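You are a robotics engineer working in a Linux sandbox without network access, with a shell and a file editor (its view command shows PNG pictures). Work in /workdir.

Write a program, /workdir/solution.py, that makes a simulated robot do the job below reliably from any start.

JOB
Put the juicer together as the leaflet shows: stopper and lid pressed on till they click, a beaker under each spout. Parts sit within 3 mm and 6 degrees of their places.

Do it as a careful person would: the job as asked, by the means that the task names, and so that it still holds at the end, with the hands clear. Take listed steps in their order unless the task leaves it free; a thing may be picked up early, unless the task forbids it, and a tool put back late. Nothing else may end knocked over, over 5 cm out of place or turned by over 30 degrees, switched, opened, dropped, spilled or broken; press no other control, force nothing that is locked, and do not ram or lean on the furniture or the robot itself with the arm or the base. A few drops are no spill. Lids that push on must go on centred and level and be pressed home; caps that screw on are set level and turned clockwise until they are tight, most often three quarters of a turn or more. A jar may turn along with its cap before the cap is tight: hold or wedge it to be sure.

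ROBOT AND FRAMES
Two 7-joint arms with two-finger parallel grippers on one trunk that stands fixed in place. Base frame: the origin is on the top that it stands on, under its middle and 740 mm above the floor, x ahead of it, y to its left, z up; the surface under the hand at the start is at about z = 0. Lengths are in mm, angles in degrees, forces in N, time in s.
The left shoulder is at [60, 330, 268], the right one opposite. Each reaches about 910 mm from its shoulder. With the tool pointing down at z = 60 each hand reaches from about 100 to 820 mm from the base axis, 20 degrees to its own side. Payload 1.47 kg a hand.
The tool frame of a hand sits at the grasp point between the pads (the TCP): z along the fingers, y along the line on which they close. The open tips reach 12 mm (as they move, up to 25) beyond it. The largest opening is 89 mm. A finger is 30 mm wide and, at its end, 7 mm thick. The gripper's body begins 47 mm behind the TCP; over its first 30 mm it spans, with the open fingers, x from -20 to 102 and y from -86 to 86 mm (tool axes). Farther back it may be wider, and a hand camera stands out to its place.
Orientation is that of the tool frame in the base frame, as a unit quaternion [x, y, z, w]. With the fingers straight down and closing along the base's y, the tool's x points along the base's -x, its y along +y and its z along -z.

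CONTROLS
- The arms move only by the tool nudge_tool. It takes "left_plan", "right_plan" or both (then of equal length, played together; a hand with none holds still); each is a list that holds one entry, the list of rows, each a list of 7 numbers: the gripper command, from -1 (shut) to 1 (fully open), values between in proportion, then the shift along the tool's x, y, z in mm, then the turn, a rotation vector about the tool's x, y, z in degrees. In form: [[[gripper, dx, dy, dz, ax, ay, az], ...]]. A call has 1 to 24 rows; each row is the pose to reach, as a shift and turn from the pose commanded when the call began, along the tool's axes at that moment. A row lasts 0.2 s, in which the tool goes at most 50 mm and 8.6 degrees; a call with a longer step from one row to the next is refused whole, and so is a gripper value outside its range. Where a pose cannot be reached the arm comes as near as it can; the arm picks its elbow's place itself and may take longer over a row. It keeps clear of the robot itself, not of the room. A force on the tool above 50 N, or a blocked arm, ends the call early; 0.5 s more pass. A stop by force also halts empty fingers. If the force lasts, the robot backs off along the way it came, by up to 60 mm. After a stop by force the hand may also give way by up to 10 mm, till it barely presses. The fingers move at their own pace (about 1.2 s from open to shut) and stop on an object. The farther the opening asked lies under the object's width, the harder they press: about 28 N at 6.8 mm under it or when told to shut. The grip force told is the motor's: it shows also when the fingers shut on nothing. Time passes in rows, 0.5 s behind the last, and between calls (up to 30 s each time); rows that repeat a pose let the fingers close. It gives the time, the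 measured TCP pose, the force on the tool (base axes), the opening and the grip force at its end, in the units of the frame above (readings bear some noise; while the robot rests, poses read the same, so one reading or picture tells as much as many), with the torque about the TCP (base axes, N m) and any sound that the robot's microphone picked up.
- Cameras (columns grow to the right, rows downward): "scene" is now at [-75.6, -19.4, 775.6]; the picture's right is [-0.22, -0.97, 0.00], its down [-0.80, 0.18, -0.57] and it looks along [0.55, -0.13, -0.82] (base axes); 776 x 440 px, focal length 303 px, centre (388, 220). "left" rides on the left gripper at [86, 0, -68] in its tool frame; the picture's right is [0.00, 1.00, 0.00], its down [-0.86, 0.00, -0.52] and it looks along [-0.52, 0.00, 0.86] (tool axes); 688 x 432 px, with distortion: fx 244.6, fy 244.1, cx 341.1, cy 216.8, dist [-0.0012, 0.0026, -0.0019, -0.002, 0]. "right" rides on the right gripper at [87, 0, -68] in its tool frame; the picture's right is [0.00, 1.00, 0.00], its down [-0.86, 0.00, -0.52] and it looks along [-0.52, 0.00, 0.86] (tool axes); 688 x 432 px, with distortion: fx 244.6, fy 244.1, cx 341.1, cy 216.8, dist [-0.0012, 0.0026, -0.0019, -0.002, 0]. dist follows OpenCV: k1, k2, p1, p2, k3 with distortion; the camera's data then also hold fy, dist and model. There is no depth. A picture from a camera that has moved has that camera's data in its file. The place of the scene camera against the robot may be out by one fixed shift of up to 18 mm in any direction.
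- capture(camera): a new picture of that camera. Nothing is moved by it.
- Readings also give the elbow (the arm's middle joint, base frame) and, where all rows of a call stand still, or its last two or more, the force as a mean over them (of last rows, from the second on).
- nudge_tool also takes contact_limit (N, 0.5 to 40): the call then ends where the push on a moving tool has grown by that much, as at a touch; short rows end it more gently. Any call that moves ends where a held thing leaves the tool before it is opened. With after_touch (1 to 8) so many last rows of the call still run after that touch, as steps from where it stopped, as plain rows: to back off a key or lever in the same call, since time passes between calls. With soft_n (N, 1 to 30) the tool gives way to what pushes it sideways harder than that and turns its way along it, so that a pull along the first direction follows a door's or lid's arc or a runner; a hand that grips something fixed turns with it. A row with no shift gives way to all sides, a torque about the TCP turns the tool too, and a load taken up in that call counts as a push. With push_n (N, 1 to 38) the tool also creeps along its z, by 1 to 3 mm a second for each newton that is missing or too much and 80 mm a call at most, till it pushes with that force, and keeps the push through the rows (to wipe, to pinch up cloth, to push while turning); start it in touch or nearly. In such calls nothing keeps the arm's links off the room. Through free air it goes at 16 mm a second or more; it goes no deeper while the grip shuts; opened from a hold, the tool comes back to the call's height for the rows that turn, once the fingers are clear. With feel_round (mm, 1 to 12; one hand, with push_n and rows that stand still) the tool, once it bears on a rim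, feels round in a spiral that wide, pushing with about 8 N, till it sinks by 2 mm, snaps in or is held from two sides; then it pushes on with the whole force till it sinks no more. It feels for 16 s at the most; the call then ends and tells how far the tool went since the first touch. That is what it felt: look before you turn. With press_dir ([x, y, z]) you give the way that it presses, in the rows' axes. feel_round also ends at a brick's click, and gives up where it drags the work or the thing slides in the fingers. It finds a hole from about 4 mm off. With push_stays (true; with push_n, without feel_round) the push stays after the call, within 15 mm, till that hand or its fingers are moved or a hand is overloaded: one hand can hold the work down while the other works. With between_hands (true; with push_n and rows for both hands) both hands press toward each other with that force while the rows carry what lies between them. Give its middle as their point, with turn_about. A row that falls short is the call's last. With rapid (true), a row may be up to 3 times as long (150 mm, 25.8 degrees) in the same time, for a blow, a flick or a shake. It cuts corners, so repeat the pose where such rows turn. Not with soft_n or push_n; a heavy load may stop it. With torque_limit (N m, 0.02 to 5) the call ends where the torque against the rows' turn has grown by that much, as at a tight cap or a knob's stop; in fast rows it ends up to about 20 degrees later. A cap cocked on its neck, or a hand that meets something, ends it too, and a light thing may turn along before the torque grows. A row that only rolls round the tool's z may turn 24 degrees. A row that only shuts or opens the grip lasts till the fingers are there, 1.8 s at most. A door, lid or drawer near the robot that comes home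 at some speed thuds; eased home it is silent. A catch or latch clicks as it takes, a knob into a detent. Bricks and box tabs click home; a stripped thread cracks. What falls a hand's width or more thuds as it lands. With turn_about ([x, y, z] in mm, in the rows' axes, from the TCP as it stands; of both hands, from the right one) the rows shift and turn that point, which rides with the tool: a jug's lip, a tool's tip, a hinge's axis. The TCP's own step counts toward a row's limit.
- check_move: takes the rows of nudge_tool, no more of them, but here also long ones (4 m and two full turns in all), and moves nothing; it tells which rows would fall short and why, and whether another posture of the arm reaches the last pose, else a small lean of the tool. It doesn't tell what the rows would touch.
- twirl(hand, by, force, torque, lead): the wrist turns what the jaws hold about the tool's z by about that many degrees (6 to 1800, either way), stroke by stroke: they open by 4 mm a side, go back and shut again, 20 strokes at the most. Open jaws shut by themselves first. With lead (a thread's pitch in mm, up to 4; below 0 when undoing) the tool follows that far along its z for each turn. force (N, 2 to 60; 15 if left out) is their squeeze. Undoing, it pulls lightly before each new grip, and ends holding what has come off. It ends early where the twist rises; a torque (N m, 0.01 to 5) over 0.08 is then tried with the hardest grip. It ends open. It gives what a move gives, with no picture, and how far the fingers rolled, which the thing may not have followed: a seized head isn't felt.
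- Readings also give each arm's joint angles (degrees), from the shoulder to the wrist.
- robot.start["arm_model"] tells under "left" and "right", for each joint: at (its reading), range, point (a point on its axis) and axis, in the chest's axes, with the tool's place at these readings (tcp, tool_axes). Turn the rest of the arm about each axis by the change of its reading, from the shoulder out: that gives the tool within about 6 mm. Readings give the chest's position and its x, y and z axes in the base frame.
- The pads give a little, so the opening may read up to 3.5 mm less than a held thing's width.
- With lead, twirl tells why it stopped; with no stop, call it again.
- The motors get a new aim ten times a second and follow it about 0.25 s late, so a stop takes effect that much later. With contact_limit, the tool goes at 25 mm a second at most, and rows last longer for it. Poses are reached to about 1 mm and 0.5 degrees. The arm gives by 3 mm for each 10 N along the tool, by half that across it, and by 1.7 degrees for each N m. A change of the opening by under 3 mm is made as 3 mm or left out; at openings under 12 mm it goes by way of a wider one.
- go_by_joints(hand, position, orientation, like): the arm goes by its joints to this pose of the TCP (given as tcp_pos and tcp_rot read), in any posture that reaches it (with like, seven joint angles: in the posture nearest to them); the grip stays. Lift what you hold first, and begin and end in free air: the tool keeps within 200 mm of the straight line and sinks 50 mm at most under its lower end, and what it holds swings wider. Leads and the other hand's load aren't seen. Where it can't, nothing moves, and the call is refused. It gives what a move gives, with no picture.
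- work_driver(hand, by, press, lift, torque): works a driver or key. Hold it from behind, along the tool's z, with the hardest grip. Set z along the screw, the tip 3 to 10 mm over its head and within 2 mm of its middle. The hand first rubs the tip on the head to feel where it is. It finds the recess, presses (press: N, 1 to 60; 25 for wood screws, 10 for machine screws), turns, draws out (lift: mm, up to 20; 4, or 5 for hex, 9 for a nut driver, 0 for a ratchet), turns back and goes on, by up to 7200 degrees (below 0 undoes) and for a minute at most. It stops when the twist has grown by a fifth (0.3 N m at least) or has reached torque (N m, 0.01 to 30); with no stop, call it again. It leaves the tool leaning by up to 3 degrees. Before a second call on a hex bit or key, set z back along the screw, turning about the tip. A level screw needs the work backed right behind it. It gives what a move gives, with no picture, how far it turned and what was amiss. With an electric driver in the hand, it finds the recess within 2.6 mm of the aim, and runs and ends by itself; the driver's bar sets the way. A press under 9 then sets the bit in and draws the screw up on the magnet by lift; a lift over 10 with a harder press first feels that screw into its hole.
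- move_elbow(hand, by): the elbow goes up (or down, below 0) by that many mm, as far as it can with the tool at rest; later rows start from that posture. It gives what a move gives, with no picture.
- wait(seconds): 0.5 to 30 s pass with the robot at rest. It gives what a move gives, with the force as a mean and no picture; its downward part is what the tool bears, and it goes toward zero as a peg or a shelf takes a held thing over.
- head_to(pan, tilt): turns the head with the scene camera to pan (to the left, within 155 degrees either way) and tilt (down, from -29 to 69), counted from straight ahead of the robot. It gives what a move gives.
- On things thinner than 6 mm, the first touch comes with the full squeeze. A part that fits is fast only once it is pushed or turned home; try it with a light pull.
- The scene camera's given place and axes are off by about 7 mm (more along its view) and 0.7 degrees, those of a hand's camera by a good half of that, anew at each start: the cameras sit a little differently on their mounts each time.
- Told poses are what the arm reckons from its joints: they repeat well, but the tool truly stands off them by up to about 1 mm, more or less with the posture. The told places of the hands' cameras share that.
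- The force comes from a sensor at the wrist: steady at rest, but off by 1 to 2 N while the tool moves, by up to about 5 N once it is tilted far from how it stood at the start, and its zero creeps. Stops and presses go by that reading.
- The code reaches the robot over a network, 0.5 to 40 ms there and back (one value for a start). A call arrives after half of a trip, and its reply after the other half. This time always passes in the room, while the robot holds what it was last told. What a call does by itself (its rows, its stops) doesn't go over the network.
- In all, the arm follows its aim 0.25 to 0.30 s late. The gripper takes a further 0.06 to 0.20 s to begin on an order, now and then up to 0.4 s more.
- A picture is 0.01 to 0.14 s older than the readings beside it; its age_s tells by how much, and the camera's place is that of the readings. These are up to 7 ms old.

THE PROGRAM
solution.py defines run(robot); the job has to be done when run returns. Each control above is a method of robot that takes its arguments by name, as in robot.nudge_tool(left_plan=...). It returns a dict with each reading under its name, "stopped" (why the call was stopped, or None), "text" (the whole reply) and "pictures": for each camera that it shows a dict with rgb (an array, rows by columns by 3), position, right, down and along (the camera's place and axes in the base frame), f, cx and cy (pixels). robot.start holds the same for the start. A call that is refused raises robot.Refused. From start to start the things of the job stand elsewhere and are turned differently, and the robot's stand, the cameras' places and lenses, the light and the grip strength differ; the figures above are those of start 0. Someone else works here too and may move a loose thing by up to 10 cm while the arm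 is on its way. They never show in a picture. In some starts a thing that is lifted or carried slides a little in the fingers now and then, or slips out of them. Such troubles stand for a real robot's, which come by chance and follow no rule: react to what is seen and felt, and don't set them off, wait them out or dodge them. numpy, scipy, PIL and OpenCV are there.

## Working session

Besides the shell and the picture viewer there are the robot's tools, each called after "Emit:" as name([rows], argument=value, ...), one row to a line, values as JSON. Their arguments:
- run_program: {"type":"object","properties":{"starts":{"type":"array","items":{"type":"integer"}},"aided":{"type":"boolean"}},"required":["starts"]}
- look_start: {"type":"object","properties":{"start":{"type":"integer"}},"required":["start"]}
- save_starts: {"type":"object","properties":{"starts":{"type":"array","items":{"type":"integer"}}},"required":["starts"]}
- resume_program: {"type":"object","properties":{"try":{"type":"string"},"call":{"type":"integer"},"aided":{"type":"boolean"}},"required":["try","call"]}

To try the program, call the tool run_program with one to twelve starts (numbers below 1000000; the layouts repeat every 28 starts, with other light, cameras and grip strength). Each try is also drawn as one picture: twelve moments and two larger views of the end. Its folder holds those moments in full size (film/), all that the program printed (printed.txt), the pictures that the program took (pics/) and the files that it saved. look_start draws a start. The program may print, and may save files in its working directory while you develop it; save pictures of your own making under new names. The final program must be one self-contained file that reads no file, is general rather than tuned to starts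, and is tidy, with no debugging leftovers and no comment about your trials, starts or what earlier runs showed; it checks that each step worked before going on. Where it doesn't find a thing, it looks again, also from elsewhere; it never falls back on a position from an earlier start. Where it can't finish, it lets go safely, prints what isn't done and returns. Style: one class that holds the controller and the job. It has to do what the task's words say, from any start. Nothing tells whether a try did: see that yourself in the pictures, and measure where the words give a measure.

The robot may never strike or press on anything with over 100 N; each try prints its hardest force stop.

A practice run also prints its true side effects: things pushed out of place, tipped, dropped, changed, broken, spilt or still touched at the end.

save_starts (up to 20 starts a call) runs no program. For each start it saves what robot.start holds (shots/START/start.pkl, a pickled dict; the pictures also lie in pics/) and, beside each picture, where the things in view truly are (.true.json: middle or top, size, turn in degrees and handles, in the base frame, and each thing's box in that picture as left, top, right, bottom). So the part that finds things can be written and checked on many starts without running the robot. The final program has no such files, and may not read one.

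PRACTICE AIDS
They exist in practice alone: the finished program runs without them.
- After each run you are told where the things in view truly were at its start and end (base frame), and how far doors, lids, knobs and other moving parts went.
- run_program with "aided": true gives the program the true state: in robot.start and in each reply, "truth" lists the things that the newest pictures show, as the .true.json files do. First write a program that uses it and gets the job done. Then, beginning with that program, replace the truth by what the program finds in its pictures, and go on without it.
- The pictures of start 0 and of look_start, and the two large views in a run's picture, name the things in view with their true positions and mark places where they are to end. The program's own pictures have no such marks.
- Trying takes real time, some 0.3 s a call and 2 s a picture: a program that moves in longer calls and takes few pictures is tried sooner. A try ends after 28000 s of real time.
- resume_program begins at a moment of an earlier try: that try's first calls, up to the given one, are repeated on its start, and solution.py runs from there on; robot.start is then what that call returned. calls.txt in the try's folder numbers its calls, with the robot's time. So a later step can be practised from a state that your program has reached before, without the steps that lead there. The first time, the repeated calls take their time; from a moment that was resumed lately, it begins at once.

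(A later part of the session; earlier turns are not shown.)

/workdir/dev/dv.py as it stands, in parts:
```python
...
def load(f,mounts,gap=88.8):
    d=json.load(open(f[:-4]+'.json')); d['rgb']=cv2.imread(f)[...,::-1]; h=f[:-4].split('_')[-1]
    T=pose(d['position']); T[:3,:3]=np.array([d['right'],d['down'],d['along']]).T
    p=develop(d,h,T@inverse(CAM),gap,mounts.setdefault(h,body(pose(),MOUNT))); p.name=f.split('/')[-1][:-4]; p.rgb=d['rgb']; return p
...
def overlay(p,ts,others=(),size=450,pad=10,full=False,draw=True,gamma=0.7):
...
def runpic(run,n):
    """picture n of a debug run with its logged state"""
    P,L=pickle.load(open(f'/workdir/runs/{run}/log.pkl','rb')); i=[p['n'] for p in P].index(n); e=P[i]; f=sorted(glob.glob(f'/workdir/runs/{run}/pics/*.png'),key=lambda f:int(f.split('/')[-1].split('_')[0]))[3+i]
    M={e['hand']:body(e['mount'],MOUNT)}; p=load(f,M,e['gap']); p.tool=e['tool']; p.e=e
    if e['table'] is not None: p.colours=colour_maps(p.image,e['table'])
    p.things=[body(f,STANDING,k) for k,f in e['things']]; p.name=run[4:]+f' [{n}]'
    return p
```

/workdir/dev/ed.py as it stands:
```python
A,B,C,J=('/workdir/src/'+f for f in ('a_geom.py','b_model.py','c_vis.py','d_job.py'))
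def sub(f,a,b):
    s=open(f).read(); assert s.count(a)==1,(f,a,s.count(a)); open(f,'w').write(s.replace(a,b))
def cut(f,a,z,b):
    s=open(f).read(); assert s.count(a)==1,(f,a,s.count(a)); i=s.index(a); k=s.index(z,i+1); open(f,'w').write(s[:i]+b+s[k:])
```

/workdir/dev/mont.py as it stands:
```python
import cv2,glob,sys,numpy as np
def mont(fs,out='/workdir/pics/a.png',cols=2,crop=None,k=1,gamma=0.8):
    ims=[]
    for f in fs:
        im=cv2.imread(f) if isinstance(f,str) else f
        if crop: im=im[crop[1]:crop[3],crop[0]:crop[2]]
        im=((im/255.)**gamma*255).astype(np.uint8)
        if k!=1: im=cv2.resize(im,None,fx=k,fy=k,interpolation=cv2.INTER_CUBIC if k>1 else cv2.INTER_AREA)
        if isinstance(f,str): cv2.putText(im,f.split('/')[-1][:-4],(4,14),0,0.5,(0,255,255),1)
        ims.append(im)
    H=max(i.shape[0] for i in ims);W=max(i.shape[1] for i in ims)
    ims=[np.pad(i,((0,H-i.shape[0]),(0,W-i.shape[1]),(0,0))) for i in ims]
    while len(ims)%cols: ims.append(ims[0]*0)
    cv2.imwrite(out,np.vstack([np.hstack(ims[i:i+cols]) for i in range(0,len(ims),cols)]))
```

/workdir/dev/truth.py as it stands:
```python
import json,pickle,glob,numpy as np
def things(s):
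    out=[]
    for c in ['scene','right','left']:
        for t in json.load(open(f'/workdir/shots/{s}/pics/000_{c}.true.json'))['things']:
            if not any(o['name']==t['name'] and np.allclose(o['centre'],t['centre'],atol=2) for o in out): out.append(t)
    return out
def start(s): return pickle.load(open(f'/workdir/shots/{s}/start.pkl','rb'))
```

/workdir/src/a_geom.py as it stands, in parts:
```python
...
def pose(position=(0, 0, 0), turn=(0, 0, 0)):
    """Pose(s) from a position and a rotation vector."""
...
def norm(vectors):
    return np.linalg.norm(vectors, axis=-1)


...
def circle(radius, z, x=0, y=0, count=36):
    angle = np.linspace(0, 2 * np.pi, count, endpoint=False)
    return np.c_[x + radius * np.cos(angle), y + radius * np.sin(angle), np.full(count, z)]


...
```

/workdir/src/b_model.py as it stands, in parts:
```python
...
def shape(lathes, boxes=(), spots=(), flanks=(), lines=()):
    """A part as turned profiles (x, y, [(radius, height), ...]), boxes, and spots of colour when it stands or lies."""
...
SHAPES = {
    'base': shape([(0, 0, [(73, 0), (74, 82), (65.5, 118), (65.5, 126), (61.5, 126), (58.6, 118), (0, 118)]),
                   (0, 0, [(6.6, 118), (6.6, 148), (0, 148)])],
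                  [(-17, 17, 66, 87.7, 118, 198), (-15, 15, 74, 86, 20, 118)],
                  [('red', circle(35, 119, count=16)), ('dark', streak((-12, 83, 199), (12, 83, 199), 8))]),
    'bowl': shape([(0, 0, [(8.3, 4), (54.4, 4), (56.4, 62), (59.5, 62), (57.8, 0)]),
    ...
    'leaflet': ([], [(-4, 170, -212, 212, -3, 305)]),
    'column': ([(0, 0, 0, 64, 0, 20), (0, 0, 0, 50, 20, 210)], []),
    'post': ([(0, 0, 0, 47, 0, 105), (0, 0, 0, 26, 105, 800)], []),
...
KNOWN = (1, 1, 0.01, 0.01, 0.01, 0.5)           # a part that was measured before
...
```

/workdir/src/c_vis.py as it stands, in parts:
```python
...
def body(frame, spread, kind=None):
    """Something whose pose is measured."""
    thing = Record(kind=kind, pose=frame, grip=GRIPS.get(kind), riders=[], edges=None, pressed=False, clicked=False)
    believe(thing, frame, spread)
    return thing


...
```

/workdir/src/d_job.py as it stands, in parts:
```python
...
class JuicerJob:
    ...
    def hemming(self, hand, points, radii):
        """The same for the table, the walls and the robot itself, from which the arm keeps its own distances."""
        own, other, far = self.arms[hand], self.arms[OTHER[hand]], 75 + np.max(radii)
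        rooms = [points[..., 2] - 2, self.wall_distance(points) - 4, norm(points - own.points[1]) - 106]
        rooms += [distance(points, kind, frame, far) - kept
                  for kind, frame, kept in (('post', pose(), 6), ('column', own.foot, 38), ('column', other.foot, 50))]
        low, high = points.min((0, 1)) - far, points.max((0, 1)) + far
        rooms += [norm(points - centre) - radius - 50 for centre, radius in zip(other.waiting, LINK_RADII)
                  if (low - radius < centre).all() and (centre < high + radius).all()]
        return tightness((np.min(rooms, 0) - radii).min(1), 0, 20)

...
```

View /workdir/pics/a.png

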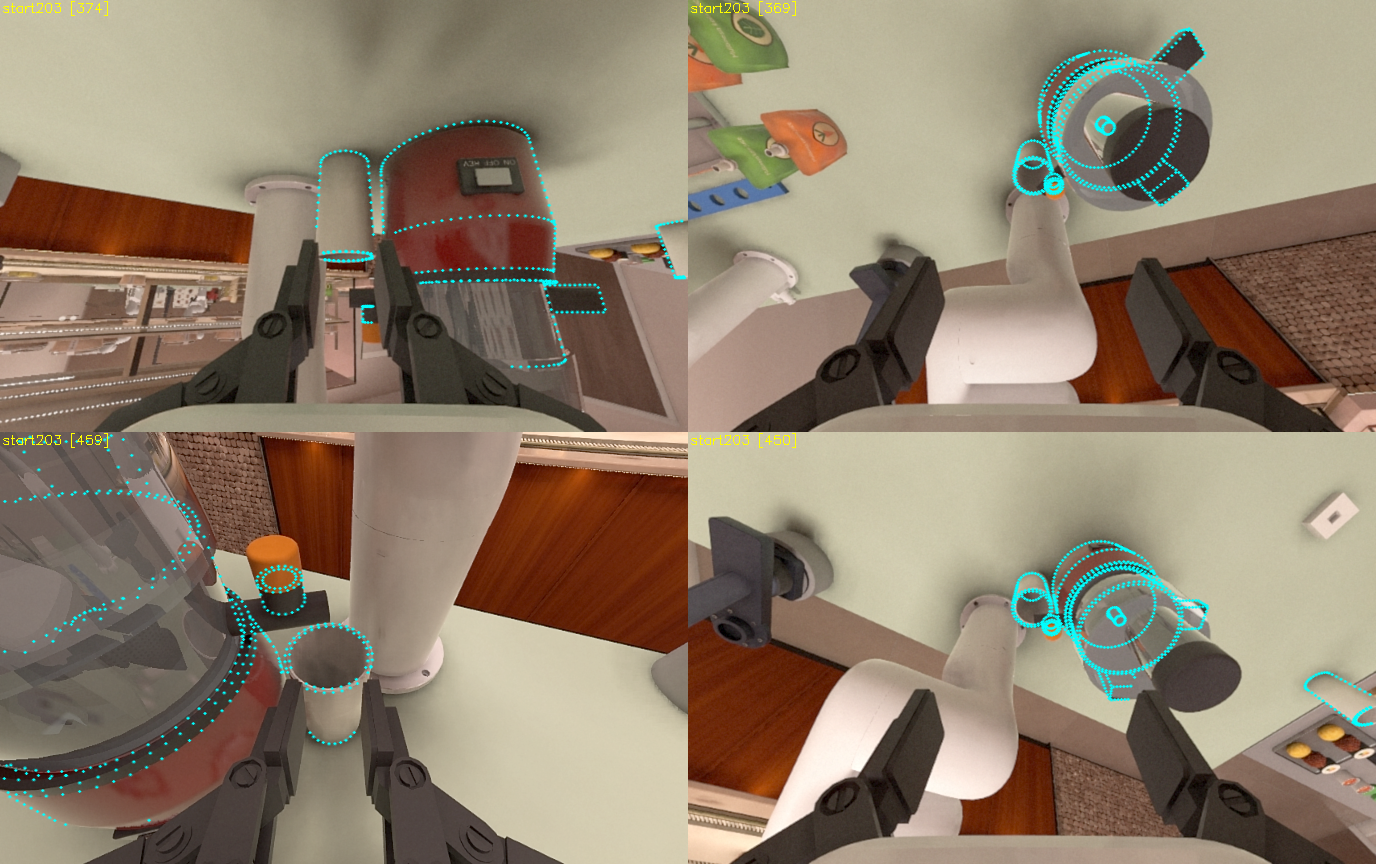

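```bash
cd /workdir && awk '/^\[507\]/{f=1} f' runs/025_start203/dbg.txt | grep -v feeling | cut -c1-200 | head -70; cp solution.py dev/solution_025.py
cat > solution.py <<'E'
import numpy as np
from scipy.spatial.transform import Rotation as R
def run(robot):
    r=robot.start
    def show(r): print(r['right_tcp_pos'],r['right_contact_force'],r['right_ft_torque'],r['right_joint angles'],r.get('stopped'))
    show(r)
    Q=R.from_quat(r['right_tcp_rot']).as_matrix()
    d=Q.T@np.array([-10.3,-6,0]); d/=np.linalg.norm(d)
    g=2*28/89-1
    for i in range(8):
        r=robot.nudge_tool(right_plan=[[[g,*(d*1.5),0,0,0],[g,*(d*1.5),0,0,0],[g,*(d*1.5),0,0,0]]]); show(r)
        if np.linalg.norm(r['right_contact_force'])>12: break
    robot.capture(camera='right'); robot.capture(camera='scene')
E
```

```text
[507] recognise beaker 0.50@[ 163.5 -358.    50. ]t0 0.50@[ 163.5 -358.    50. ]t0 0.14@[ -62.9 -215.5   50. ]t0 0.08@[ 9.3 68.9 27.1]t88 0.91@[ 113.5 -611.8   27.1]t88
[507] rescue beaker direct 8.705114837527015
[507]   -> 8.705114837527015 ('right', (0, 0, 40), array([ 460., -140.,    0.,    0.,    0.,    0.]))
[518] track beaker r [518] fit 0.01 w 575 [ 0.   6.8  1.   0.1  0.  -0. ]
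[518] recognise beaker 0.09@[ 104.8 -610.    50. ]t0 0.14@[  44.1 -558.8   50. ]t0 0.15@[  21.4 -509.6   50. ]t0
[527] recognise beaker -0.00@[ 119.9 -610.5   50. ]t0 0.13@[  11.5 -438.4   50. ]t0 0.12@[  -6.8 -390.5   50. ]t0 0.11@[ 346.2 -695.2   50. ]t0 0.22@[  36.7 -213.2   27.1]t88 0.32@[ 157.8 -345.9   27.
[527] rescue beaker direct 4.895693824705008
[527]   -> 4.895693824705008 ('right', (0, 0, 80), array([ 460., -140.,    0.,    0.,    0.,    0.]))
[532] track beaker r [532] fit 0.01 w 561 [-0.  -2.3 -0.   0.6 -0.  -0. ]
[532] recognise beaker -0.00@[ 410.7 -397.7   50. ]t0 0.12@[ 296.5 -251.5   50. ]t0 0.09@[ 293.8 -185.    50. ]t0
[542] recognise beaker 0.00@[ 400.2 -396.5   50. ]t0 0.73@[ 163.5 -358.3   50. ]t0 0.19@[275.9   6.9  27.1]t88 0.17@[286.4 -44.6  27.1]t88 0.30@[  36.  -445.8   27.1]t88
[542] push right 112.5 [-6.9  1.8]
[542] plan beaker taking [224.3 219.6] setting [222. 218.]
[542]   push starts [(29, 216), (30, 216), (31, 6), (33, 5), (36, 219), (37, 16), (38, 5), (40, 5)]
[542]   -> left 229.3 lean -30 False
[542] plan beaker taking [222.1 217.4] setting [220.2 220.2]
[542]   push starts [(29, 223), (30, 23), (31, 5), (33, 5), (36, 217), (37, 12), (38, 5), (40, 5)]
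[542]   -> left 225.1 lean -30 False
[542] TROUBLE no hand can bring the beaker to its place
[558] recognise beaker 0.54@[ 163.3 -358.    50. ]t0 0.54@[ 163.3 -358.    50. ]t0 0.12@[ -14.7 -289.2   50. ]t0 0.17@[266.5 121.5  27.1]t88
[558] push right 112.4 [-6.7  1.5]
[558] plan beaker taking [224.4 219.8] setting [222. 218.]
[558]   push starts [(29, 216), (30, 216), (31, 6), (33, 5), (36, 219), (37, 16), (38, 5), (40, 5)]
[558]   -> left 229.5 lean -30 False
[558] plan beaker taking [222.2 217.6] setting [220.2 220.2]
[558]   push starts [(29, 223), (30, 23), (31, 5), (33, 5), (36, 217), (37, 12), (38, 5), (40, 5)]
[558]   -> left 225.3 lean -30 False
[558] TROUBLE no hand can bring the beaker to its place
[580] recognise beaker 0.49@[ 163.2 -357.9   50. ]t0 0.49@[ 163.2 -357.9   50. ]t0 0.15@[ -59.3 -215.5   50. ]t0 0.10@[ -15.8 -288.2   50. ]t0 0.05@[ -50.  -267.6   50. ]t0 0.15@[ 149.2 -358.6   27.1]
[580] push right 112.3 [-6.5  1.3]
[580] plan beaker taking [224.5 219.9] setting [222. 218.]
[580]   push starts [(29, 216), (30, 216), (31, 6), (33, 5), (36, 219), (37, 16), (38, 5), (40, 5)]
[580]   -> left 229.7 lean -30 False
[580] plan beaker taking [222.3 217.8] setting [220.2 220.2]
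[580]   push starts [(29, 223), (30, 23), (31, 5), (33, 5), (36, 217), (37, 12), (38, 5), (40, 5)]
[580]   -> left 225.5 lean -30 False
[580] TROUBLE no hand can bring the beaker to its place
[602] recognise beaker 0.51@[ 163.3 -357.9   50. ]t0 0.51@[ 163.3 -357.9   50. ]t0 0.16@[ -64.1 -210.7   50. ]t0 0.11@[ -13.7 -284.9   50. ]t0 0.15@[ 150.1 -358.1   27.1]t88 0.10@[-25.9  93.2  27.1]t8
[602] push right 112.4 [-6.6  1.4]
[602] plan beaker taking [224.4 219.8] setting [222. 218.]
[602]   push starts [(29, 216), (30, 216), (31, 6), (33, 5), (36, 219), (37, 16), (38, 5), (40, 5)]
[602]   -> left 229.6 lean -30 False
[602] plan beaker taking [222.2 217.7] setting [220.2 220.2]
[602]   push starts [(29, 223), (30, 23), (31, 5), (33, 5), (36, 217), (37, 12), (38, 5), (40, 5)]
[602]   -> left 225.3 lean -30 False
[602] TROUBLE no hand can bring the beaker to its place
[624] recognise beaker 0.51@[ 163.2 -357.8   50. ]t0 0.51@[ 163.2 -357.8   50. ]t0 0.15@[ -62.7 -211.7   50. ]t0 0.09@[ -15.6 -288.3   50. ]t0 0.10@[ 1.5 99.  27.1]t88 0.19@[266.8 122.2  27.1]t88
[624] push right 112.3 [-6.5  1.2]
[624] plan beaker taking [224.5 220. ] setting [222. 218.]
[624]   push starts [(29, 216), (30, 216), (31, 6), (33, 5), (36, 219), (37, 16), (38, 5), (40, 5)]
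[624]   -> left 229.7 lean -30 False
[624] plan beaker taking [222.3 217.8] setting [220.2 220.2]
[624]   push starts [(29, 223), (30, 23), (31, 5), (33, 5), (36, 217), (37, 12), (38, 5), (40, 5)]
[624]   -> left 225.5 lean -30 False
[624] TROUBLE no hand can bring the beaker to its place
[646] recognise beaker 0.50@[ 163.4 -357.9   50. ]t0 0.50@[ 163.4 -357.9   50. ]t0 0.14@[ -60.6 -216.4   50. ]t0 0.10@[ -15.6 -287.7   50. ]t0 0.15@[ 149.6 -359.2   27.1]t88 0.10@[ 1.1 95.9 27.1]t88 0
[646] push right 112.4 [-6.8  1.4]
[646] plan beaker taking [224.3 219.7] setting [222. 218.]
[646]   push starts [(29, 216), (30, 216), (31, 6), (33, 5), (36, 219), (37, 16), (38, 5), (40, 5)]
[646]   -> left 229.4 lean -30 False
[646] plan beaker taking [222.1 217.5] setting [220.2 220.2]
[646]   push starts [(29, 223), (30, 23), (31, 5), (33, 5), (36, 217), (37, 12), (38, 5), (40, 5)]
[646]   -> left 225.2 lean -30 False
[646] TROUBLE no hand can bring the beaker to its place
[670] recognise beaker 0.50@[ 163.4 -357.8   50. ]t0 0.50@[ 163.4 -357.8   50. ]t0 0.13@[ -63.  -208.8   50. ]t0 0.08@[ -15.6 -288.3   50. ]t0 0.08@[-11.1  97.6  27.1]t88 0.17@[265.2 119.9  27.1]t88
[670] push right 112.4 [-6.7  1.3]
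[670] plan beaker taking [224.3 219.7] setting [222. 218.]
[670]   push starts [(29, 216), (30, 216), (31, 6), (33, 5), (36, 219), (37, 16), (38, 5), (40, 5)]
[670]   -> left 229.4 lean -30 False
[670] plan beaker taking [222.1 217.5] setting [220.2 220.2]
```

Emit:
resume_program(try="025_start203", call=377)

```text
start 203: the program ran to its end; ended at 599 s after 10 calls; force stops 0; side effects: ju cup0 is still touched; picture: runs/026_start203/film.png
truly, at the start (base frame, mm): juicer base middle [195.0, -492.0, 99.0], turned 126.0 degrees; juicer bowl middle [209.0, -785.0, 31.0], turned 120.0 degrees; wiper cage middle [252.0, -293.0, 36.0], turned 162.0 degrees; strainer middle [417.0, -345.0, 43.0], turned 143.0 degrees; auger middle [187.0, -104.0, 49.0], turned -75.0 degrees; pusher middle [375.0, -106.0, 39.0], turned -13.0 degrees; beaker middle [477.0, -146.0, 50.0], turned -162.0 degrees; beaker middle [301.0, -1025.0, 50.0], turned 89.0 degrees; spout stopper middle [452.0, -518.0, 13.0], turned -142.0 degrees; juicer lid middle [467.0, -835.0, 58.0], turned -112.0 degrees; empty carrot pouch middle [293.0, -30.0, 60.0], turned 0.0 degrees; empty kale pouch middle [293.0, 55.0, 60.0], turned 0.0 degrees; empty kale pouch middle [428.0, -30.0, 60.0], turned 0.0 degrees; empty carrot pouch middle [428.0, 55.0, 60.0], turned 0.0 degrees
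truly, at the end (base frame, mm): juicer base middle [215.0, -452.0, 99.0], turned 124.0 degrees; juicer bowl middle [212.0, -452.0, 149.0], turned 123.0 degrees; wiper cage middle [220.0, -450.0, 159.0], turned 125.0 degrees; strainer middle [219.0, -451.0, 166.0], turned 105.0 degrees; auger middle [220.0, -450.0, 172.0], turned 169.0 degrees; pusher middle [241.0, -436.0, 268.0], turned 36.0 degrees; beaker middle [163.0, -356.0, 51.0], turned 19.0 degrees; beaker middle [301.0, -1025.0, 50.0], turned 89.0 degrees; spout stopper middle [172.0, -377.0, 161.0], turned 169.0 degrees; juicer lid middle [215.0, -453.0, 232.0], turned 123.0 degrees; empty carrot pouch middle [293.0, -30.0, 60.0], turned 0.0 degrees; empty kale pouch middle [428.0, -30.0, 60.0], turned 0.0 degrees; empty kale pouch middle [293.0, 55.0, 60.0], turned 0.0 degrees; leaflet middle [641.0, -225.0, 133.0], turned -93.0 degrees; empty carrot pouch middle [428.0, 55.0, 60.0], turned 0.0 degrees
[212.6, -324.3, 58.8] [0.5, -0.3, -0.5] [0.01, 0.09, -0.05] [15.1, -6.8, 0.5, 159.5, -10.3, 66.7, -7.0] None
[211.3, -324.9, 58.8] [0.7, 0.1, -0.4] [-0.02, 0.11, -0.04] [15.0, -7.0, 0.5, 159.7, -10.4, 66.6, -7.1] None
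[209.8, -325.5, 58.8] [0.6, -0.1, -0.3] [0.0, 0.06, -0.04] [15.0, -7.3, 0.5, 160.1, -10.4, 66.6, -7.1] None
[209.1, -326.9, 58.6] [1.2, 0.0, -0.4] [0.01, 0.05, -0.03] [14.9, -7.6, 0.4, 160.3, -10.5, 66.6, -7.2] None
[207.8, -327.2, 58.8] [2.1, 0.0, -0.6] [0.0, 0.06, 0.0] [14.9, -7.8, 0.4, 160.6, -10.6, 66.6, -7.2] None
[206.9, -327.7, 59.0] [3.8, -0.5, -1.1] [0.01, 0.05, 0.04] [14.9, -8.2, 0.4, 160.9, -10.7, 66.5, -7.2] None
[206.1, -328.3, 59.3] [4.8, -0.6, -0.4] [0.03, 0.04, 0.06] [14.9, -8.5, 0.4, 161.1, -10.7, 66.5, -7.3] None
[205.6, -329.1, 59.3] [5.5, -0.5, 1.2] [-0.02, 0.04, 0.09] [14.8, -8.6, 0.3, 161.2, -10.9, 66.5, -7.3] None
[205.1, -329.5, 59.6] [6.8, -0.8, -1.2] [0.02, 0.0, 0.14] [14.8, -9.0, 0.3, 161.5, -10.9, 66.5, -7.4] None
```

```bash
cd /workdir/dev && cat > t61.py <<'E'
from dv import *
run='025_start203'
H,W,TH,A=pickle.load(open(f'/workdir/runs/{run}/map1.pkl','rb'))
print({h:a.foot[:3,3] for h,a in A.items()},A['right'].points[:2])
SHAPES['column']=shape([(0,0,[(64,0),(64,8),(50,8),(50,150)]),(0,0,[(80,0),(80,0.1)])])
ims=[]
for n in (369,459,450,374):
    p=runpic(run,n); col=body(A['right'].foot,KNOWN,'column')
    pts=np.vstack([circle(64,0,count=90),circle(80,0,count=90)]); 
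    b=[t for t in p.things if t.kind=='beaker']; b=min(b,key=lambda t:norm(t.pose[:2,3]-(160,-350)))
    ims.append(cv2.resize(overlay(p,[col,b],size=600,pad=5),None,fx=1,fy=1))
h=max(i.shape[0] for i in ims)
ims=[cv2.copyMakeBorder(i,0,h-i.shape[0],0,600-i.shape[1] if i.shape[1]<600 else 0,0)[:,:600] for i in ims]
cv2.imwrite('/workdir/pics/a.png',np.vstack([np.hstack(ims[:2]),np.hstack(ims[2:])]))
E
python3 t61.py
```

```text
{'right': array([  60.1, -330. ,    0. ]), 'left': array([ 60.1, 330. ,   0. ])} [[  60.1 -330.   268. ]
 [  60.1 -330.   268. ]]
```

View /workdir/pics/a.png

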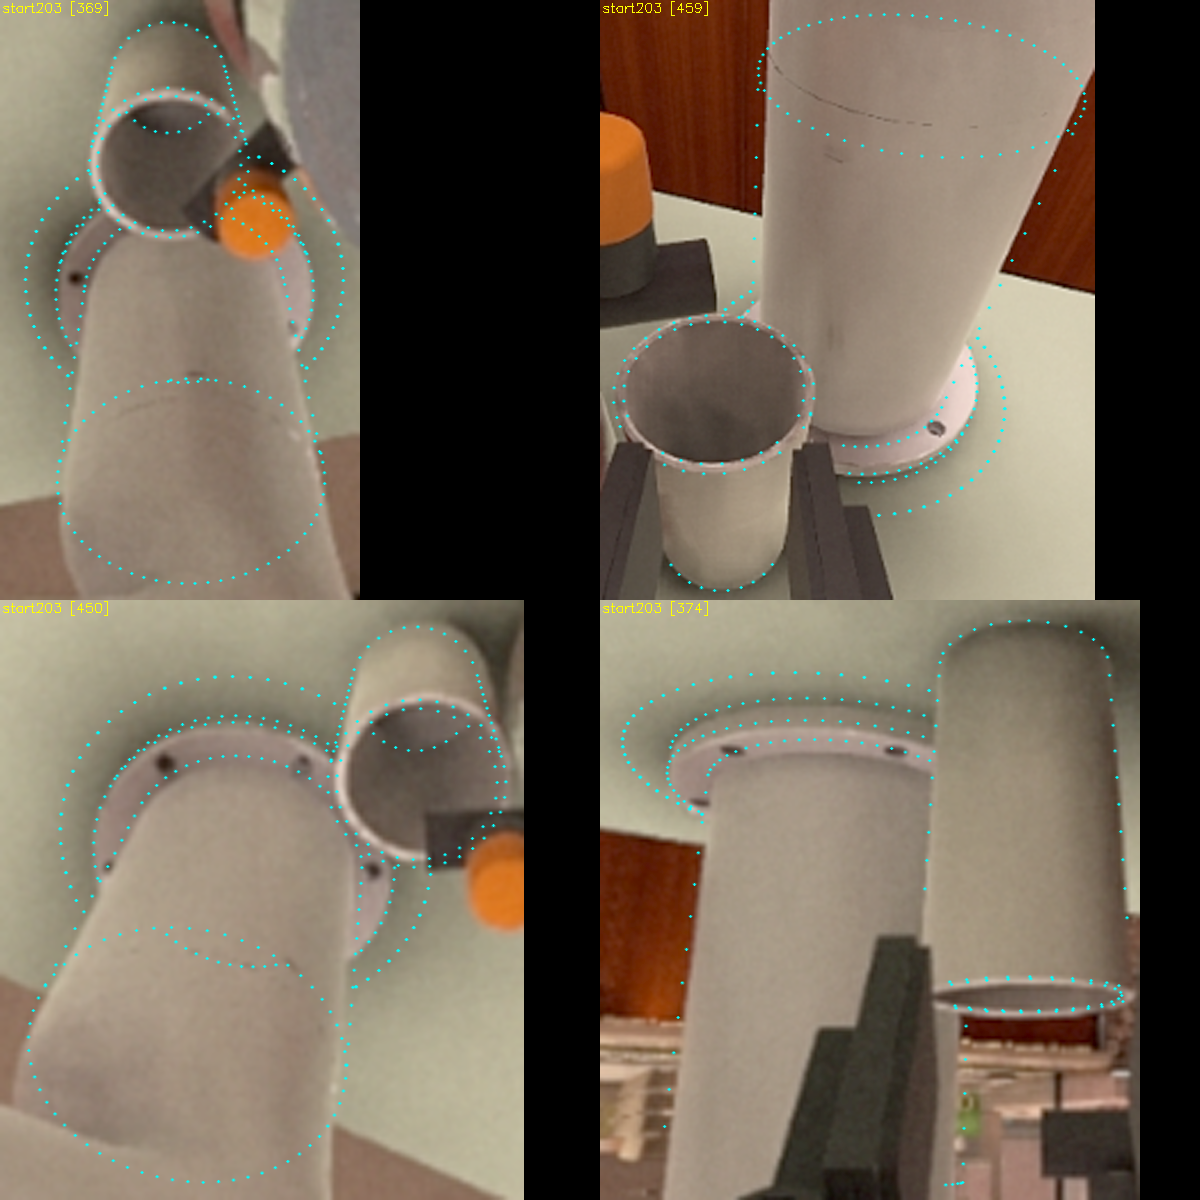

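```bash
cd /workdir && cat dev/t8.py && PYTHONPATH=dev python3 - <<'E'
from ed import *
sub(B,"'column': ([(0, 0, 0, 64, 0, 20), (0, 0, 0, 50, 20, 210)], []),","'column': ([(0, 0, 0, 80, 0, 210)], []),")
sub(J,"(('post', pose(), 6), ('column', own.foot, 38), ('column', other.foot, 50))]","(('post', pose(), 6), ('column', own.foot, 8), ('column', other.foot, 20))]")
E
cat src/c_vis.py | sed -n 1,330p
```

```text
from dv import *
import dv
np.set_printoptions(precision=0,legacy='1.25')
V='-v' in sys.argv
class D:
    log=staticmethod(lambda *a: V and print('      ',*a))
dv.D=D
class R: pass
def fake(L):
    r=R(); r.start=TR.start(L); j=JuicerJob(r); T=true_things(L)
    j.base=[t for t in T if t.kind=='base'][0]; j.loose=without(T,j.base)
    G=np.moveaxis(np.mgrid[GROUND],0,-1); H=np.zeros(G.shape[:2])
    for t in TR.things(L):
        if t['name']=='stopper holder': j.loose.append(body(upright(*t['centre'][:2],0,t['yaw']),STANDING,'holder'))
        elif t['name']=='leaflet': j.leaflets.append(body(upright(*t['centre'][:2],0,t['yaw']+90)@upright(-96.5)@LEANING,STANDING,'leaflet'))
        elif t['name'] not in NAMES:
            l=(np.dstack([G,0*H])-[*t['centre'][:2],0])@upright(yaw=t['yaw'])[:3,:3]
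            m=(abs(l[...,0])<t['size'][0]/2+8)&(abs(l[...,1])<t['size'][1]/2+8); H[m]=np.maximum(H[m],np.clip((l[m][:,1]/t['size'][1]+0.5),0,1)*t['size'][2]+10 if t['name']=='leaflet' else t['foot_top_z'][1]+10)
    H[footprints(j.things()+j.fixtures,20)]=0; j.heights=H; j.walls=[745,895 if L==7 else 995]; j.room=clutter_room(H)
    real=[f for f in sorted(glob.glob('/workdir/runs/*/map1.pkl')) if int(f.split('start')[1].split('/')[0])%28==L]
    if real: j.heights,w=pickle.load(open(real[-1],"rb"))[:2]; j.walls[0]=np.ravel(w)[0]; j.heights[footprints(j.leaflets,20)]=0; j.room=clutter_room(j.heights)
    j.real=bool(real); return j
if __name__=='__main__':
  for L in [int(a) for a in sys.argv[1:] if a!='-v']:
    j=fake(L); out=[]; t0=time.time()
    j.begin(STEPS[0])
    for p in j.holders():
        q=j.plan_shove(p)
        if q: out.append(f'SHOVE{q.hand[0]}{q.cost:.0f}{(q.end-p.pose)[:2,3]}'); p.pose=q.end
    out.append(f'T{j.beaker_trouble(j.base.pose):.0f}'); q=j.plan_shift()
    if q: out.append(f'SHIFT{q.hand[0]}{q.cost:.0f}{(q.end-j.base.pose)[:2,3]}'); j.base.pose=q.end; out.append(f"T{j.beaker_trouble(q.end):.0f}")
    for p in without(j.loose,j.part,*j.holders()):
        if apart(p,j.base)<450 and j.built_in(p):
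            stop=j.free_spots(p,MIDDLE)[0]; g,goal=j.plan(p,stop); out.append(f'EARLY {p.kind}{g.cost:.0f}{seat(goal)[:2,3]}'); p.pose=seat(goal)
    for st in STEPS:
        part=j.begin(st); o=st[0][:4]+':'
        for n in range(3):
            try:
                if part.kind=='beaker' and norm(part.pose[:2,3]-seat(j.goal)[:2,3])<120:
                    p=j.plan_push(part,part.pose[:3,3])
                    if p.cost<UNFIT: o+=f'PUSH{p.hand[0]}{p.cost:.0f}'; j.hand=p.hand; break
                g,goal=j.plan(part,j.goal); o+="XXXX"*int(g.cost>=UNFIT); o+=f'{g.hand[0]}{g.cost:.0f}/{grasps(part).leans[g.index]}'; j.hand=g.hand
                if goal.final: break
                o+='>'; part.pose=seat(goal)
            except RuntimeError as e: o+='XXXXX'; break
        out.append(o); part.pose=seat(j.goal); j.loose=without(j.loose,part); j.placed[st]=part
    print(L,'R'*j.real,*out,f'{time.time()-t0:.0f}s',flush=True)
    import resource; print('  MB',resource.getrusage(0).ru_maxrss//1024) if V else 0

# ---------------------------------------------------------------- pictures

def project(picture, camera, points):
    """Pixels of points; far outside the picture for what lies behind the camera."""
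    local = (points - camera[:3, 3]) @ camera[:3, :3]
    depth = np.maximum(local[..., 2], 1e-3)
    x, y = np.clip(local[..., 0] / depth, -2, 2), np.clip(local[..., 1] / depth, -2, 2)
    k1, k2, p1, p2 = picture.dist[:4]
    r = x * x + y * y
    gain = 1 + k1 * r + k2 * r * r
    return np.stack([x * gain + 2 * p1 * x * y + p2 * (r + 2 * x * x),
                     y * gain + 2 * p2 * x * y + p1 * (r + 2 * y * y)], -1) * picture.focal + picture.centre


def sample(image, pixels, how=cv2.INTER_LINEAR):
    """Values of an image at a 1-D or 2-D array of pixels; zero outside. Bytes count from zero to one."""
    grid = np.asarray(pixels, np.float32)
    if grid.size == 0:
        return np.zeros(grid.shape[:-1] + image.shape[2:], np.float32)
    values = cv2.remap(image, grid if grid.ndim == 3 else grid[None], None, how)
    values = values / np.float32(255) if image.dtype == np.uint8 else values
    return values if grid.ndim == 3 else values[0]


def edge_field(image, floor):
    """Per pixel cos and sin of twice the edge normal's angle, near length one wherever an edge is."""
    gx, gy = (cv2.Sobel(image, cv2.CV_32F, *d, scale=1 / 8) for d in ((1, 0), (0, 1)))
    xx, yy, xy = (gx * gx).sum(2), (gy * gy).sum(2), (gx * gy).sum(2)
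    return np.dstack([xx - yy, 2 * xy]) / (xx + yy + floor ** 2)[..., None]


def table_colour(pictures):
    """The table's colour as a camera gives it: that of most of the ground ahead of the robot."""
    ground = np.mgrid[120:460:10, -700:400:10, 0:1].reshape(3, -1).T
    pixels = []
    for picture in pictures:
        where = project(picture, camera_of(picture), ground)
        pixels.append(sample(picture.image, where[sample(picture.free, where) > 0.9]))
    pixels = np.vstack(pixels) + 8
    tint = np.log(pixels[:, ::2] / pixels[:, 1:2])
    alike = norm(tint - np.median(tint, 0)) < 0.04
    return np.percentile(pixels[alike], 65, axis=0) - 8


def colour_maps(image, table):
    """How much each pixel looks like each of the COLOURS, judged against the table's own colour."""
    r, g, b = np.moveaxis(np.log((image + 8) / (table + 8)), 2, 0).astype(np.float32)
    glare = np.float32(9) * (image[..., 0] > 249)          # where red is cut off, it may be anything higher
    measures = (g, g), (r - g + glare, r - g), (b - g, b - g)
    return {name: np.min([np.uint8(255 * np.clip(0.5 + np.minimum(most - low, high - least) / soft, 0, 1))
                          for (most, least), (low, high), soft in zip(measures, limits, (0.2, 0.04, 0.04))], 0)
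            for name, limits in COLOURS.items()}


def develop(shot, hand, tool, gap, mount):
    """A picture with all that is needed to measure in it."""
    told = pose(shot['position'])
    told[:3, :3] = Rotation.from_matrix(np.array([shot['right'], shot['down'], shot['along']]).T).as_matrix()
    image = cv2.GaussianBlur(np.asarray(shot['rgb'], np.float32), (0, 0), 0.7)
    picture = Record(hand=hand, tool=tool, told=told, mount=mount, jitter=body(pose(), JITTER), image=image,
                     field=edge_field(image, 2.5), focal=np.array([shot['f'], shot.get('fy', shot['f'])]),
                     centre=np.array([shot['cx'], shot['cy']]), dist=shot.get('dist', [0] * 4))
    picture.fingers = np.add(finger_boxes(gap), [-1.5, 1.5] * 3)
    picture.frame = np.zeros(image.shape[:2], np.uint8)
    picture.frame[3:-18, 3:-3] = 255
    picture.free = picture.frame.copy()
    for box in picture.fingers:
        pixels = project(picture, camera_of(picture), carry(tool, corners(box)))
        cv2.fillConvexPoly(picture.free, cv2.convexHull(pixels.astype(np.int32)), 0)
    return picture


def camera_of(picture):
    return picture.told @ picture.mount.pose @ picture.jitter.pose


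# ---------------------------------------------------------------- outlines

def body(frame, spread, kind=None):
    """Something whose pose is measured."""
    thing = Record(kind=kind, pose=frame, grip=GRIPS.get(kind), riders=[], edges=None, pressed=False, clicked=False)
    believe(thing, frame, spread)
    return thing


def without(things, *some):
    return [thing for thing in things if not any(thing is other for other in some)]


def put(thing, frame):
    """Moves a thing in thought, with all that rides on it."""
    for rider in thing.riders:
        rider.pose = frame @ inverse(thing.pose) @ rider.pose
    thing.pose = frame.copy()


def believe(thing, frame, spread, about=np.eye(4)):
    """Sets where a thing is thought to be, and how far off that may be in a frame of its own."""
    axes, origin = about[:3, :3].T, about[:3, 3]
    change = np.block([[axes, axes @ np.radians(np.cross(np.eye(3), origin)).T], [0 * axes, axes]])
    put(thing, frame)
    thing.prior = thing.pose
    thing.certainty = change.T @ np.diag(np.array(spread, float) ** -2) @ change
    if thing.kind in GRIPS and thing.kind not in PERIOD:
        thing.certainty[5, 5] += 100


def stand(thing, frame, spread):
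    """The same, with the doubt given in the base's axes about the thing's middle."""
    believe(thing, frame, spread, level_axes(frame, middle(thing.kind, frame)))


def outline(kind, eye):
    """Points, tangents and lengths along all edges of a part that an eye might see, in the part's frame."""
    shape = SHAPES[kind]
    pieces = []
    for x, y, radius, z in shape.rings:
        points = circle(radius, z, x, y, int(np.clip(radius * 1.2, 20, 72)))
        pieces.append((points, (np.roll(points, 1, 0) - np.roll(points, -1, 0)) / 2))
    lines = list(shape.lines)
    for x, y, r0, z0, r1, z1 in shape.walls:
        if abs(z1 - z0) > 9:
            facing = (r0 + (r1 - r0) * (eye[2] - z0) / (z1 - z0)) / np.hypot(eye[0] - x, eye[1] - y)
            for side in (-1, 1) if abs(facing) < 1 else ():
                angle = np.arctan2(eye[1] - y, eye[0] - x) + side * np.arccos(facing)
                lines.append([(x + r * np.cos(angle), y + r * np.sin(angle), z) for r, z in ((r0, z0), (r1, z1))])
    for start, end in np.array(lines, float).reshape(-1, 2, 3):
        count = int(np.clip(norm(end - start) / 4, 2, 12))
        step = (end - start) / count
        pieces.append((start + np.outer(np.arange(count) + 0.5, step), np.tile(step, (count, 1))))
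    return tuple(np.vstack(column) for column in zip(*pieces))


def behind_boxes(boxes, points, eye):
    """Whether any of some boxes stands between points and an eye."""
    boxes, ray = np.reshape(boxes, (-1, 1, 6)), eye - points + 1e-9
    near, far = np.sort([(boxes[..., i::2] - points) / ray for i in (0, 1)], 0)
    return (far.min(2) > np.maximum(near.max(2), 0)).any(0)


def hidden(kind, points, eye):
    """Whether a part stands between points and an eye, all in the part's frame."""
    shape = SHAPES[kind]
    ray = (eye - points) / norm(eye - points)[:, None]
    start = points + 1.5 * ray
    x, y, r0, z0, r1, z1 = np.reshape(shape.walls, (-1, 6)).T[:, :, None]
    slope = (r1 - r0) / np.where(z1 == z0, 1e-3, z1 - z0)
    px, py = start[:, 0] - x, start[:, 1] - y
    radius, growth = r0 + slope * (start[:, 2] - z0), slope * ray[:, 2]
    a = ray[:, 0] ** 2 + ray[:, 1] ** 2 - growth ** 2
    b = px * ray[:, 0] + py * ray[:, 1] - radius * growth
    blocked = behind_boxes(shape.boxes, start, eye)
    with np.errstate(all='ignore'):
        root = np.sqrt(b * b - a * (px * px + py * py - radius ** 2))
        for reach in ((root - b) / a, (-root - b) / a):
            share = (start[:, 2] + reach * ray[:, 2] - z0) / np.where(z1 == z0, 1e-3, z1 - z0)
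            blocked |= ((reach > 0) & (share >= 0) & (share <= 1)).any(0)
    return blocked


def screened(points, eye, things):
    """Whether any of some things stands between points and an eye."""
    blocked, centre = np.zeros(len(points), bool), points.sum(0) / max(len(points), 1)
    for thing in things:
        if not blocked.all() and norm(np.cross(thing.pose[:3, 3] - eye, centre - eye)) < 300 * norm(centre - eye):
            back = inverse(thing.pose)
            blocked[~blocked] = hidden(thing.kind, carry(back, points[~blocked]), carry(back, eye[None])[0])
    return blocked


def in_sight(picture, thing, points, others):
    """Which points of a thing show in a picture."""
    if thing.kind == 'fingers':
        return np.ones(len(points), bool)
    camera = camera_of(picture)
    world = carry(thing.pose, points)
    eye, back = camera[:3, 3], inverse(picture.tool)
    seen = sample(picture.frame, project(picture, camera, world)) > 0.9
    seen &= ~behind_boxes(picture.fingers, carry(back, world), carry(back, eye[None])[0])
    seen[seen] = ~screened(world[seen], eye, [thing] + without(others, thing))
    return seen


def edges_in_sight(picture, thing, others):
    """The edge pieces of a thing and its riders that show in a picture, in the thing's frame."""
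    if thing.edges:
        return thing.edges
    pieces = []
    for member in [thing] + thing.riders:
        points, steps = outline(member.kind, (inverse(member.pose) @ camera_of(picture))[:3, 3])
        seen, place = in_sight(picture, member, points, others), inverse(thing.pose) @ member.pose
        pieces.append((carry(place, points[seen]), steps[seen] @ place[:3, :3].T))
    return tuple(np.vstack(column) for column in zip(*pieces))


def trace(picture, frame, points, steps):
    """Pixels, normals and pixel lengths of edge pieces for one pose or several."""
    camera = camera_of(picture)
    pixels = project(picture, camera, carry(frame, points))
    along = project(picture, camera, carry(frame, points + 0.1 * steps)) - pixels
    length = norm(along) + 1e-9
    return pixels, along[..., ::-1] * [-1, 1] / length[..., None], 10 * length


def aligned(picture, pixels, normals):
    """From -1 to 1: whether the picture has an edge across these normals."""
    field = sample(picture.field, pixels)
    return field[..., 0] * (2 * normals[..., 0] ** 2 - 1) + field[..., 1] * 2 * normals.prod(-1)


def agreement(picture, thing, others, frames):
    """How well a thing's edges and colours would fit a picture at each of several poses near its own.

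    The fit runs up to one. With it comes the length of edge, in pixels, that it is judged by.
    """
    points, steps = edges_in_sight(picture, thing, others)
    if len(points) < 8:
        return np.zeros(len(frames)), 0
    pixels, normals, length = trace(picture, frames, points, steps)
    length = np.minimum(length.mean(0), 6)
    edges = aligned(picture, pixels, normals) @ length / length.sum()
    colours = [np.ones((len(frames), 1))]
    if thing.kind in SOLIDS and not thing.riders and carry(thing.pose, part_points(thing.kind))[:, 2].min() < 4:
        for name, spots in SHAPES[thing.kind].flanks if has_fallen(thing) else SHAPES[thing.kind].spots:
            spots = carry(frames, spots[in_sight(picture, thing, spots, others)])
            colours.append(sample(picture.colours[name], project(picture, camera_of(picture), spots)))
    return edges * (0.4 + 0.6 * np.hstack(colours).mean(1)), length.sum()


def fits(pictures, thing, others, frames):
    """The same for several pictures; those that show much of the thing count most."""
    total, weights = np.zeros(len(frames)), 1e-6
    for picture in pictures:
        fit, weight = agreement(picture, thing, others, frames)
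        total, weights = total + fit * weight ** 2, weights + weight ** 2
    return total / weights, np.sqrt(weights)


def fit_of(pictures, thing, others):
    return fits(pictures, thing, others, thing.pose[None])[0][0]


def silhouette_fit(pictures, thing, others):
    """The share that a small part's silhouette and the patch of its colour have in common, in some pictures."""
    common, either, centre = 0, 1e-9, middle(thing.kind, thing.pose)
    for picture in pictures:
        camera = camera_of(picture)
        eye, far = camera[:3, 3], norm(centre - camera[:3, 3])
        points = centre + np.mgrid[-28:28:40j, -28:28:40j].reshape(2, -1).T @ camera[:3, :2].T
        before, behind = (points + (points - eye) * depth / far for depth in (-15, 25))
        pixels = project(picture, camera, points)
        seen = sample(picture.free, pixels) * ~screened(before, eye, without(others, thing)) / far ** 2
        shown = screened(behind, eye, [thing]), sample(picture.colours[MARKS[thing.kind][2]], pixels)
        common, either = common + seen @ np.min(shown, 0), either + seen @ np.max(shown, 0)
    return common / either


def judge(pictures, thing, others):
    """The fit by which the ways that a part may stand or lie are compared. The stopper is too small for its edges."""
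    fit = fit_of(pictures, thing, others)
    return 0.3 * fit + 1.75 * (silhouette_fit(pictures, thing, others) - 0.5) if thing.kind == 'stopper' else fit


def best_shift(pictures, thing, others, roam):
    """The thing's pose, shifted level by up to some mm to where it fits pictures best; the fit; its weight."""
    frames = upright(*np.mgrid[-roam:roam:11j, -roam:roam:11j].reshape(2, -1)) @ thing.pose
    fit, weight = fits(pictures, thing, others, frames)
    return frames[fit.argmax()], fit.max(), weight


def turn_fits(picture, thing, others):
    """Turns of a thing about its axis, all round, and how well its edges and colours would fit a picture at each."""
    yaws, others = np.arange(0, PERIOD[thing.kind], 2.5), without(others, thing)
    frames = thing.pose @ upright(yaw=yaws)
    fit = [agreement(picture, body(some[3], STANDING, thing.kind), others, some)[0] for some in in_lots(frames, 6)]
    tint = [sample(picture.colours[name], project(picture, camera_of(picture), carry(frames, spots))).mean(1)
            for name, spots in SHAPES[thing.kind].spots]
    return yaws, np.hstack(fit) + 0.3 * np.mean(tint, 0)


def match(picture, thing, others, reach):
    """Pairs the thing's edges with the picture's, within some pixels."""
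    points, steps = edges_in_sight(picture, thing, others)
    pixels, normals, length = trace(picture, thing.pose, points, steps)
    offsets = np.arange(-reach - 1, reach + 1.1, 0.25)
    values = sample(picture.image, pixels[:, None] + normals[:, None] * offsets[:, None], cv2.INTER_CUBIC)
    slope, offsets = norm(values[:, 4:] - values[:, :-4]), offsets[3:-3]
    before, here, after = slope[:, :-2], slope[:, 1:-1], slope[:, 2:]
    merit = (here >= before) * (here > after) * (here > 3) * here / (here + 12) * np.exp(-(offsets / reach) ** 2)
    best = np.arange(len(points)), merit.argmax(1)
    bend = np.minimum(before[best] - 2 * here[best] + after[best], -1e-6)
    offset = offsets[best[1]] + np.clip(0.125 * (before[best] - after[best]) / bend, -0.25, 0.25)
    found = pixels + normals * offset[:, None]
    weight = (merit[best] > 0) * np.maximum(aligned(picture, found, normals), 0) ** 2 * np.minimum(length / 6, 1)
    keep = weight > 0.02
    return points[keep], found[keep], normals[keep], weight[keep]


def edges_as_seen(picture, thing, others, reach):
    """A thing's edge pieces, each moved to where a picture shows it. They hold as long as it is seen from there."""
    points, found, normals, weight = match(picture, thing, others, reach)
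    camera = inverse(thing.pose) @ camera_of(picture)
    scale = carry(inverse(camera), points)[:, 2:] / picture.focal
    shifts, steps = found - project(picture, camera, points), 6 * weight[:, None] * normals[:, ::-1] * (1, -1)
    return points + (shifts * scale) @ camera[:3, :2].T, (steps * scale) @ camera[:3, :2].T


def levers(frame, points, pulls):
    """How residuals change with a small shift and turn of their points about a frame."""
    return np.hstack([pulls @ frame[:3, :3], np.radians(np.cross(points - frame[:3, 3], pulls) @ frame[:3, :3])])


def adjust(pairs, reach, cameras):
    """Moves things, and if asked the cameras too, till matched edges meet. Gives what is then sure of each."""
    moving = [thing for _, thing, _ in pairs]
    if cameras:
        moving += [picture.mount for picture, _, _ in pairs] + [picture.jitter for picture, _, _ in pairs]
    moving = list({id(thing): thing for thing in moving}.values())
    slot = {id(thing): np.arange(6) + 6 * i for i, thing in enumerate(moving)}
    for _ in range(3):
        normal = linalg.block_diag(*[thing.certainty for thing in moving])
        push = -normal @ np.concatenate([twist(inverse(thing.prior) @ thing.pose) for thing in moving])
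        for picture, thing, (points, found, normals, weight) in pairs:
            camera, world = camera_of(picture), carry(thing.pose, points)
            error = ((project(picture, camera, world) - found) * normals).sum(1)
            local = (world - camera[:3, 3]) @ camera[:3, :3]
            pulls = normals * picture.focal / local[:, 2:]
            pulls = np.c_[pulls, -(pulls * local[:, :2]).sum(1) / local[:, 2]] @ camera[:3, :3].T
            rows, index = levers(thing.pose, world, pulls), slot[id(thing)]
```

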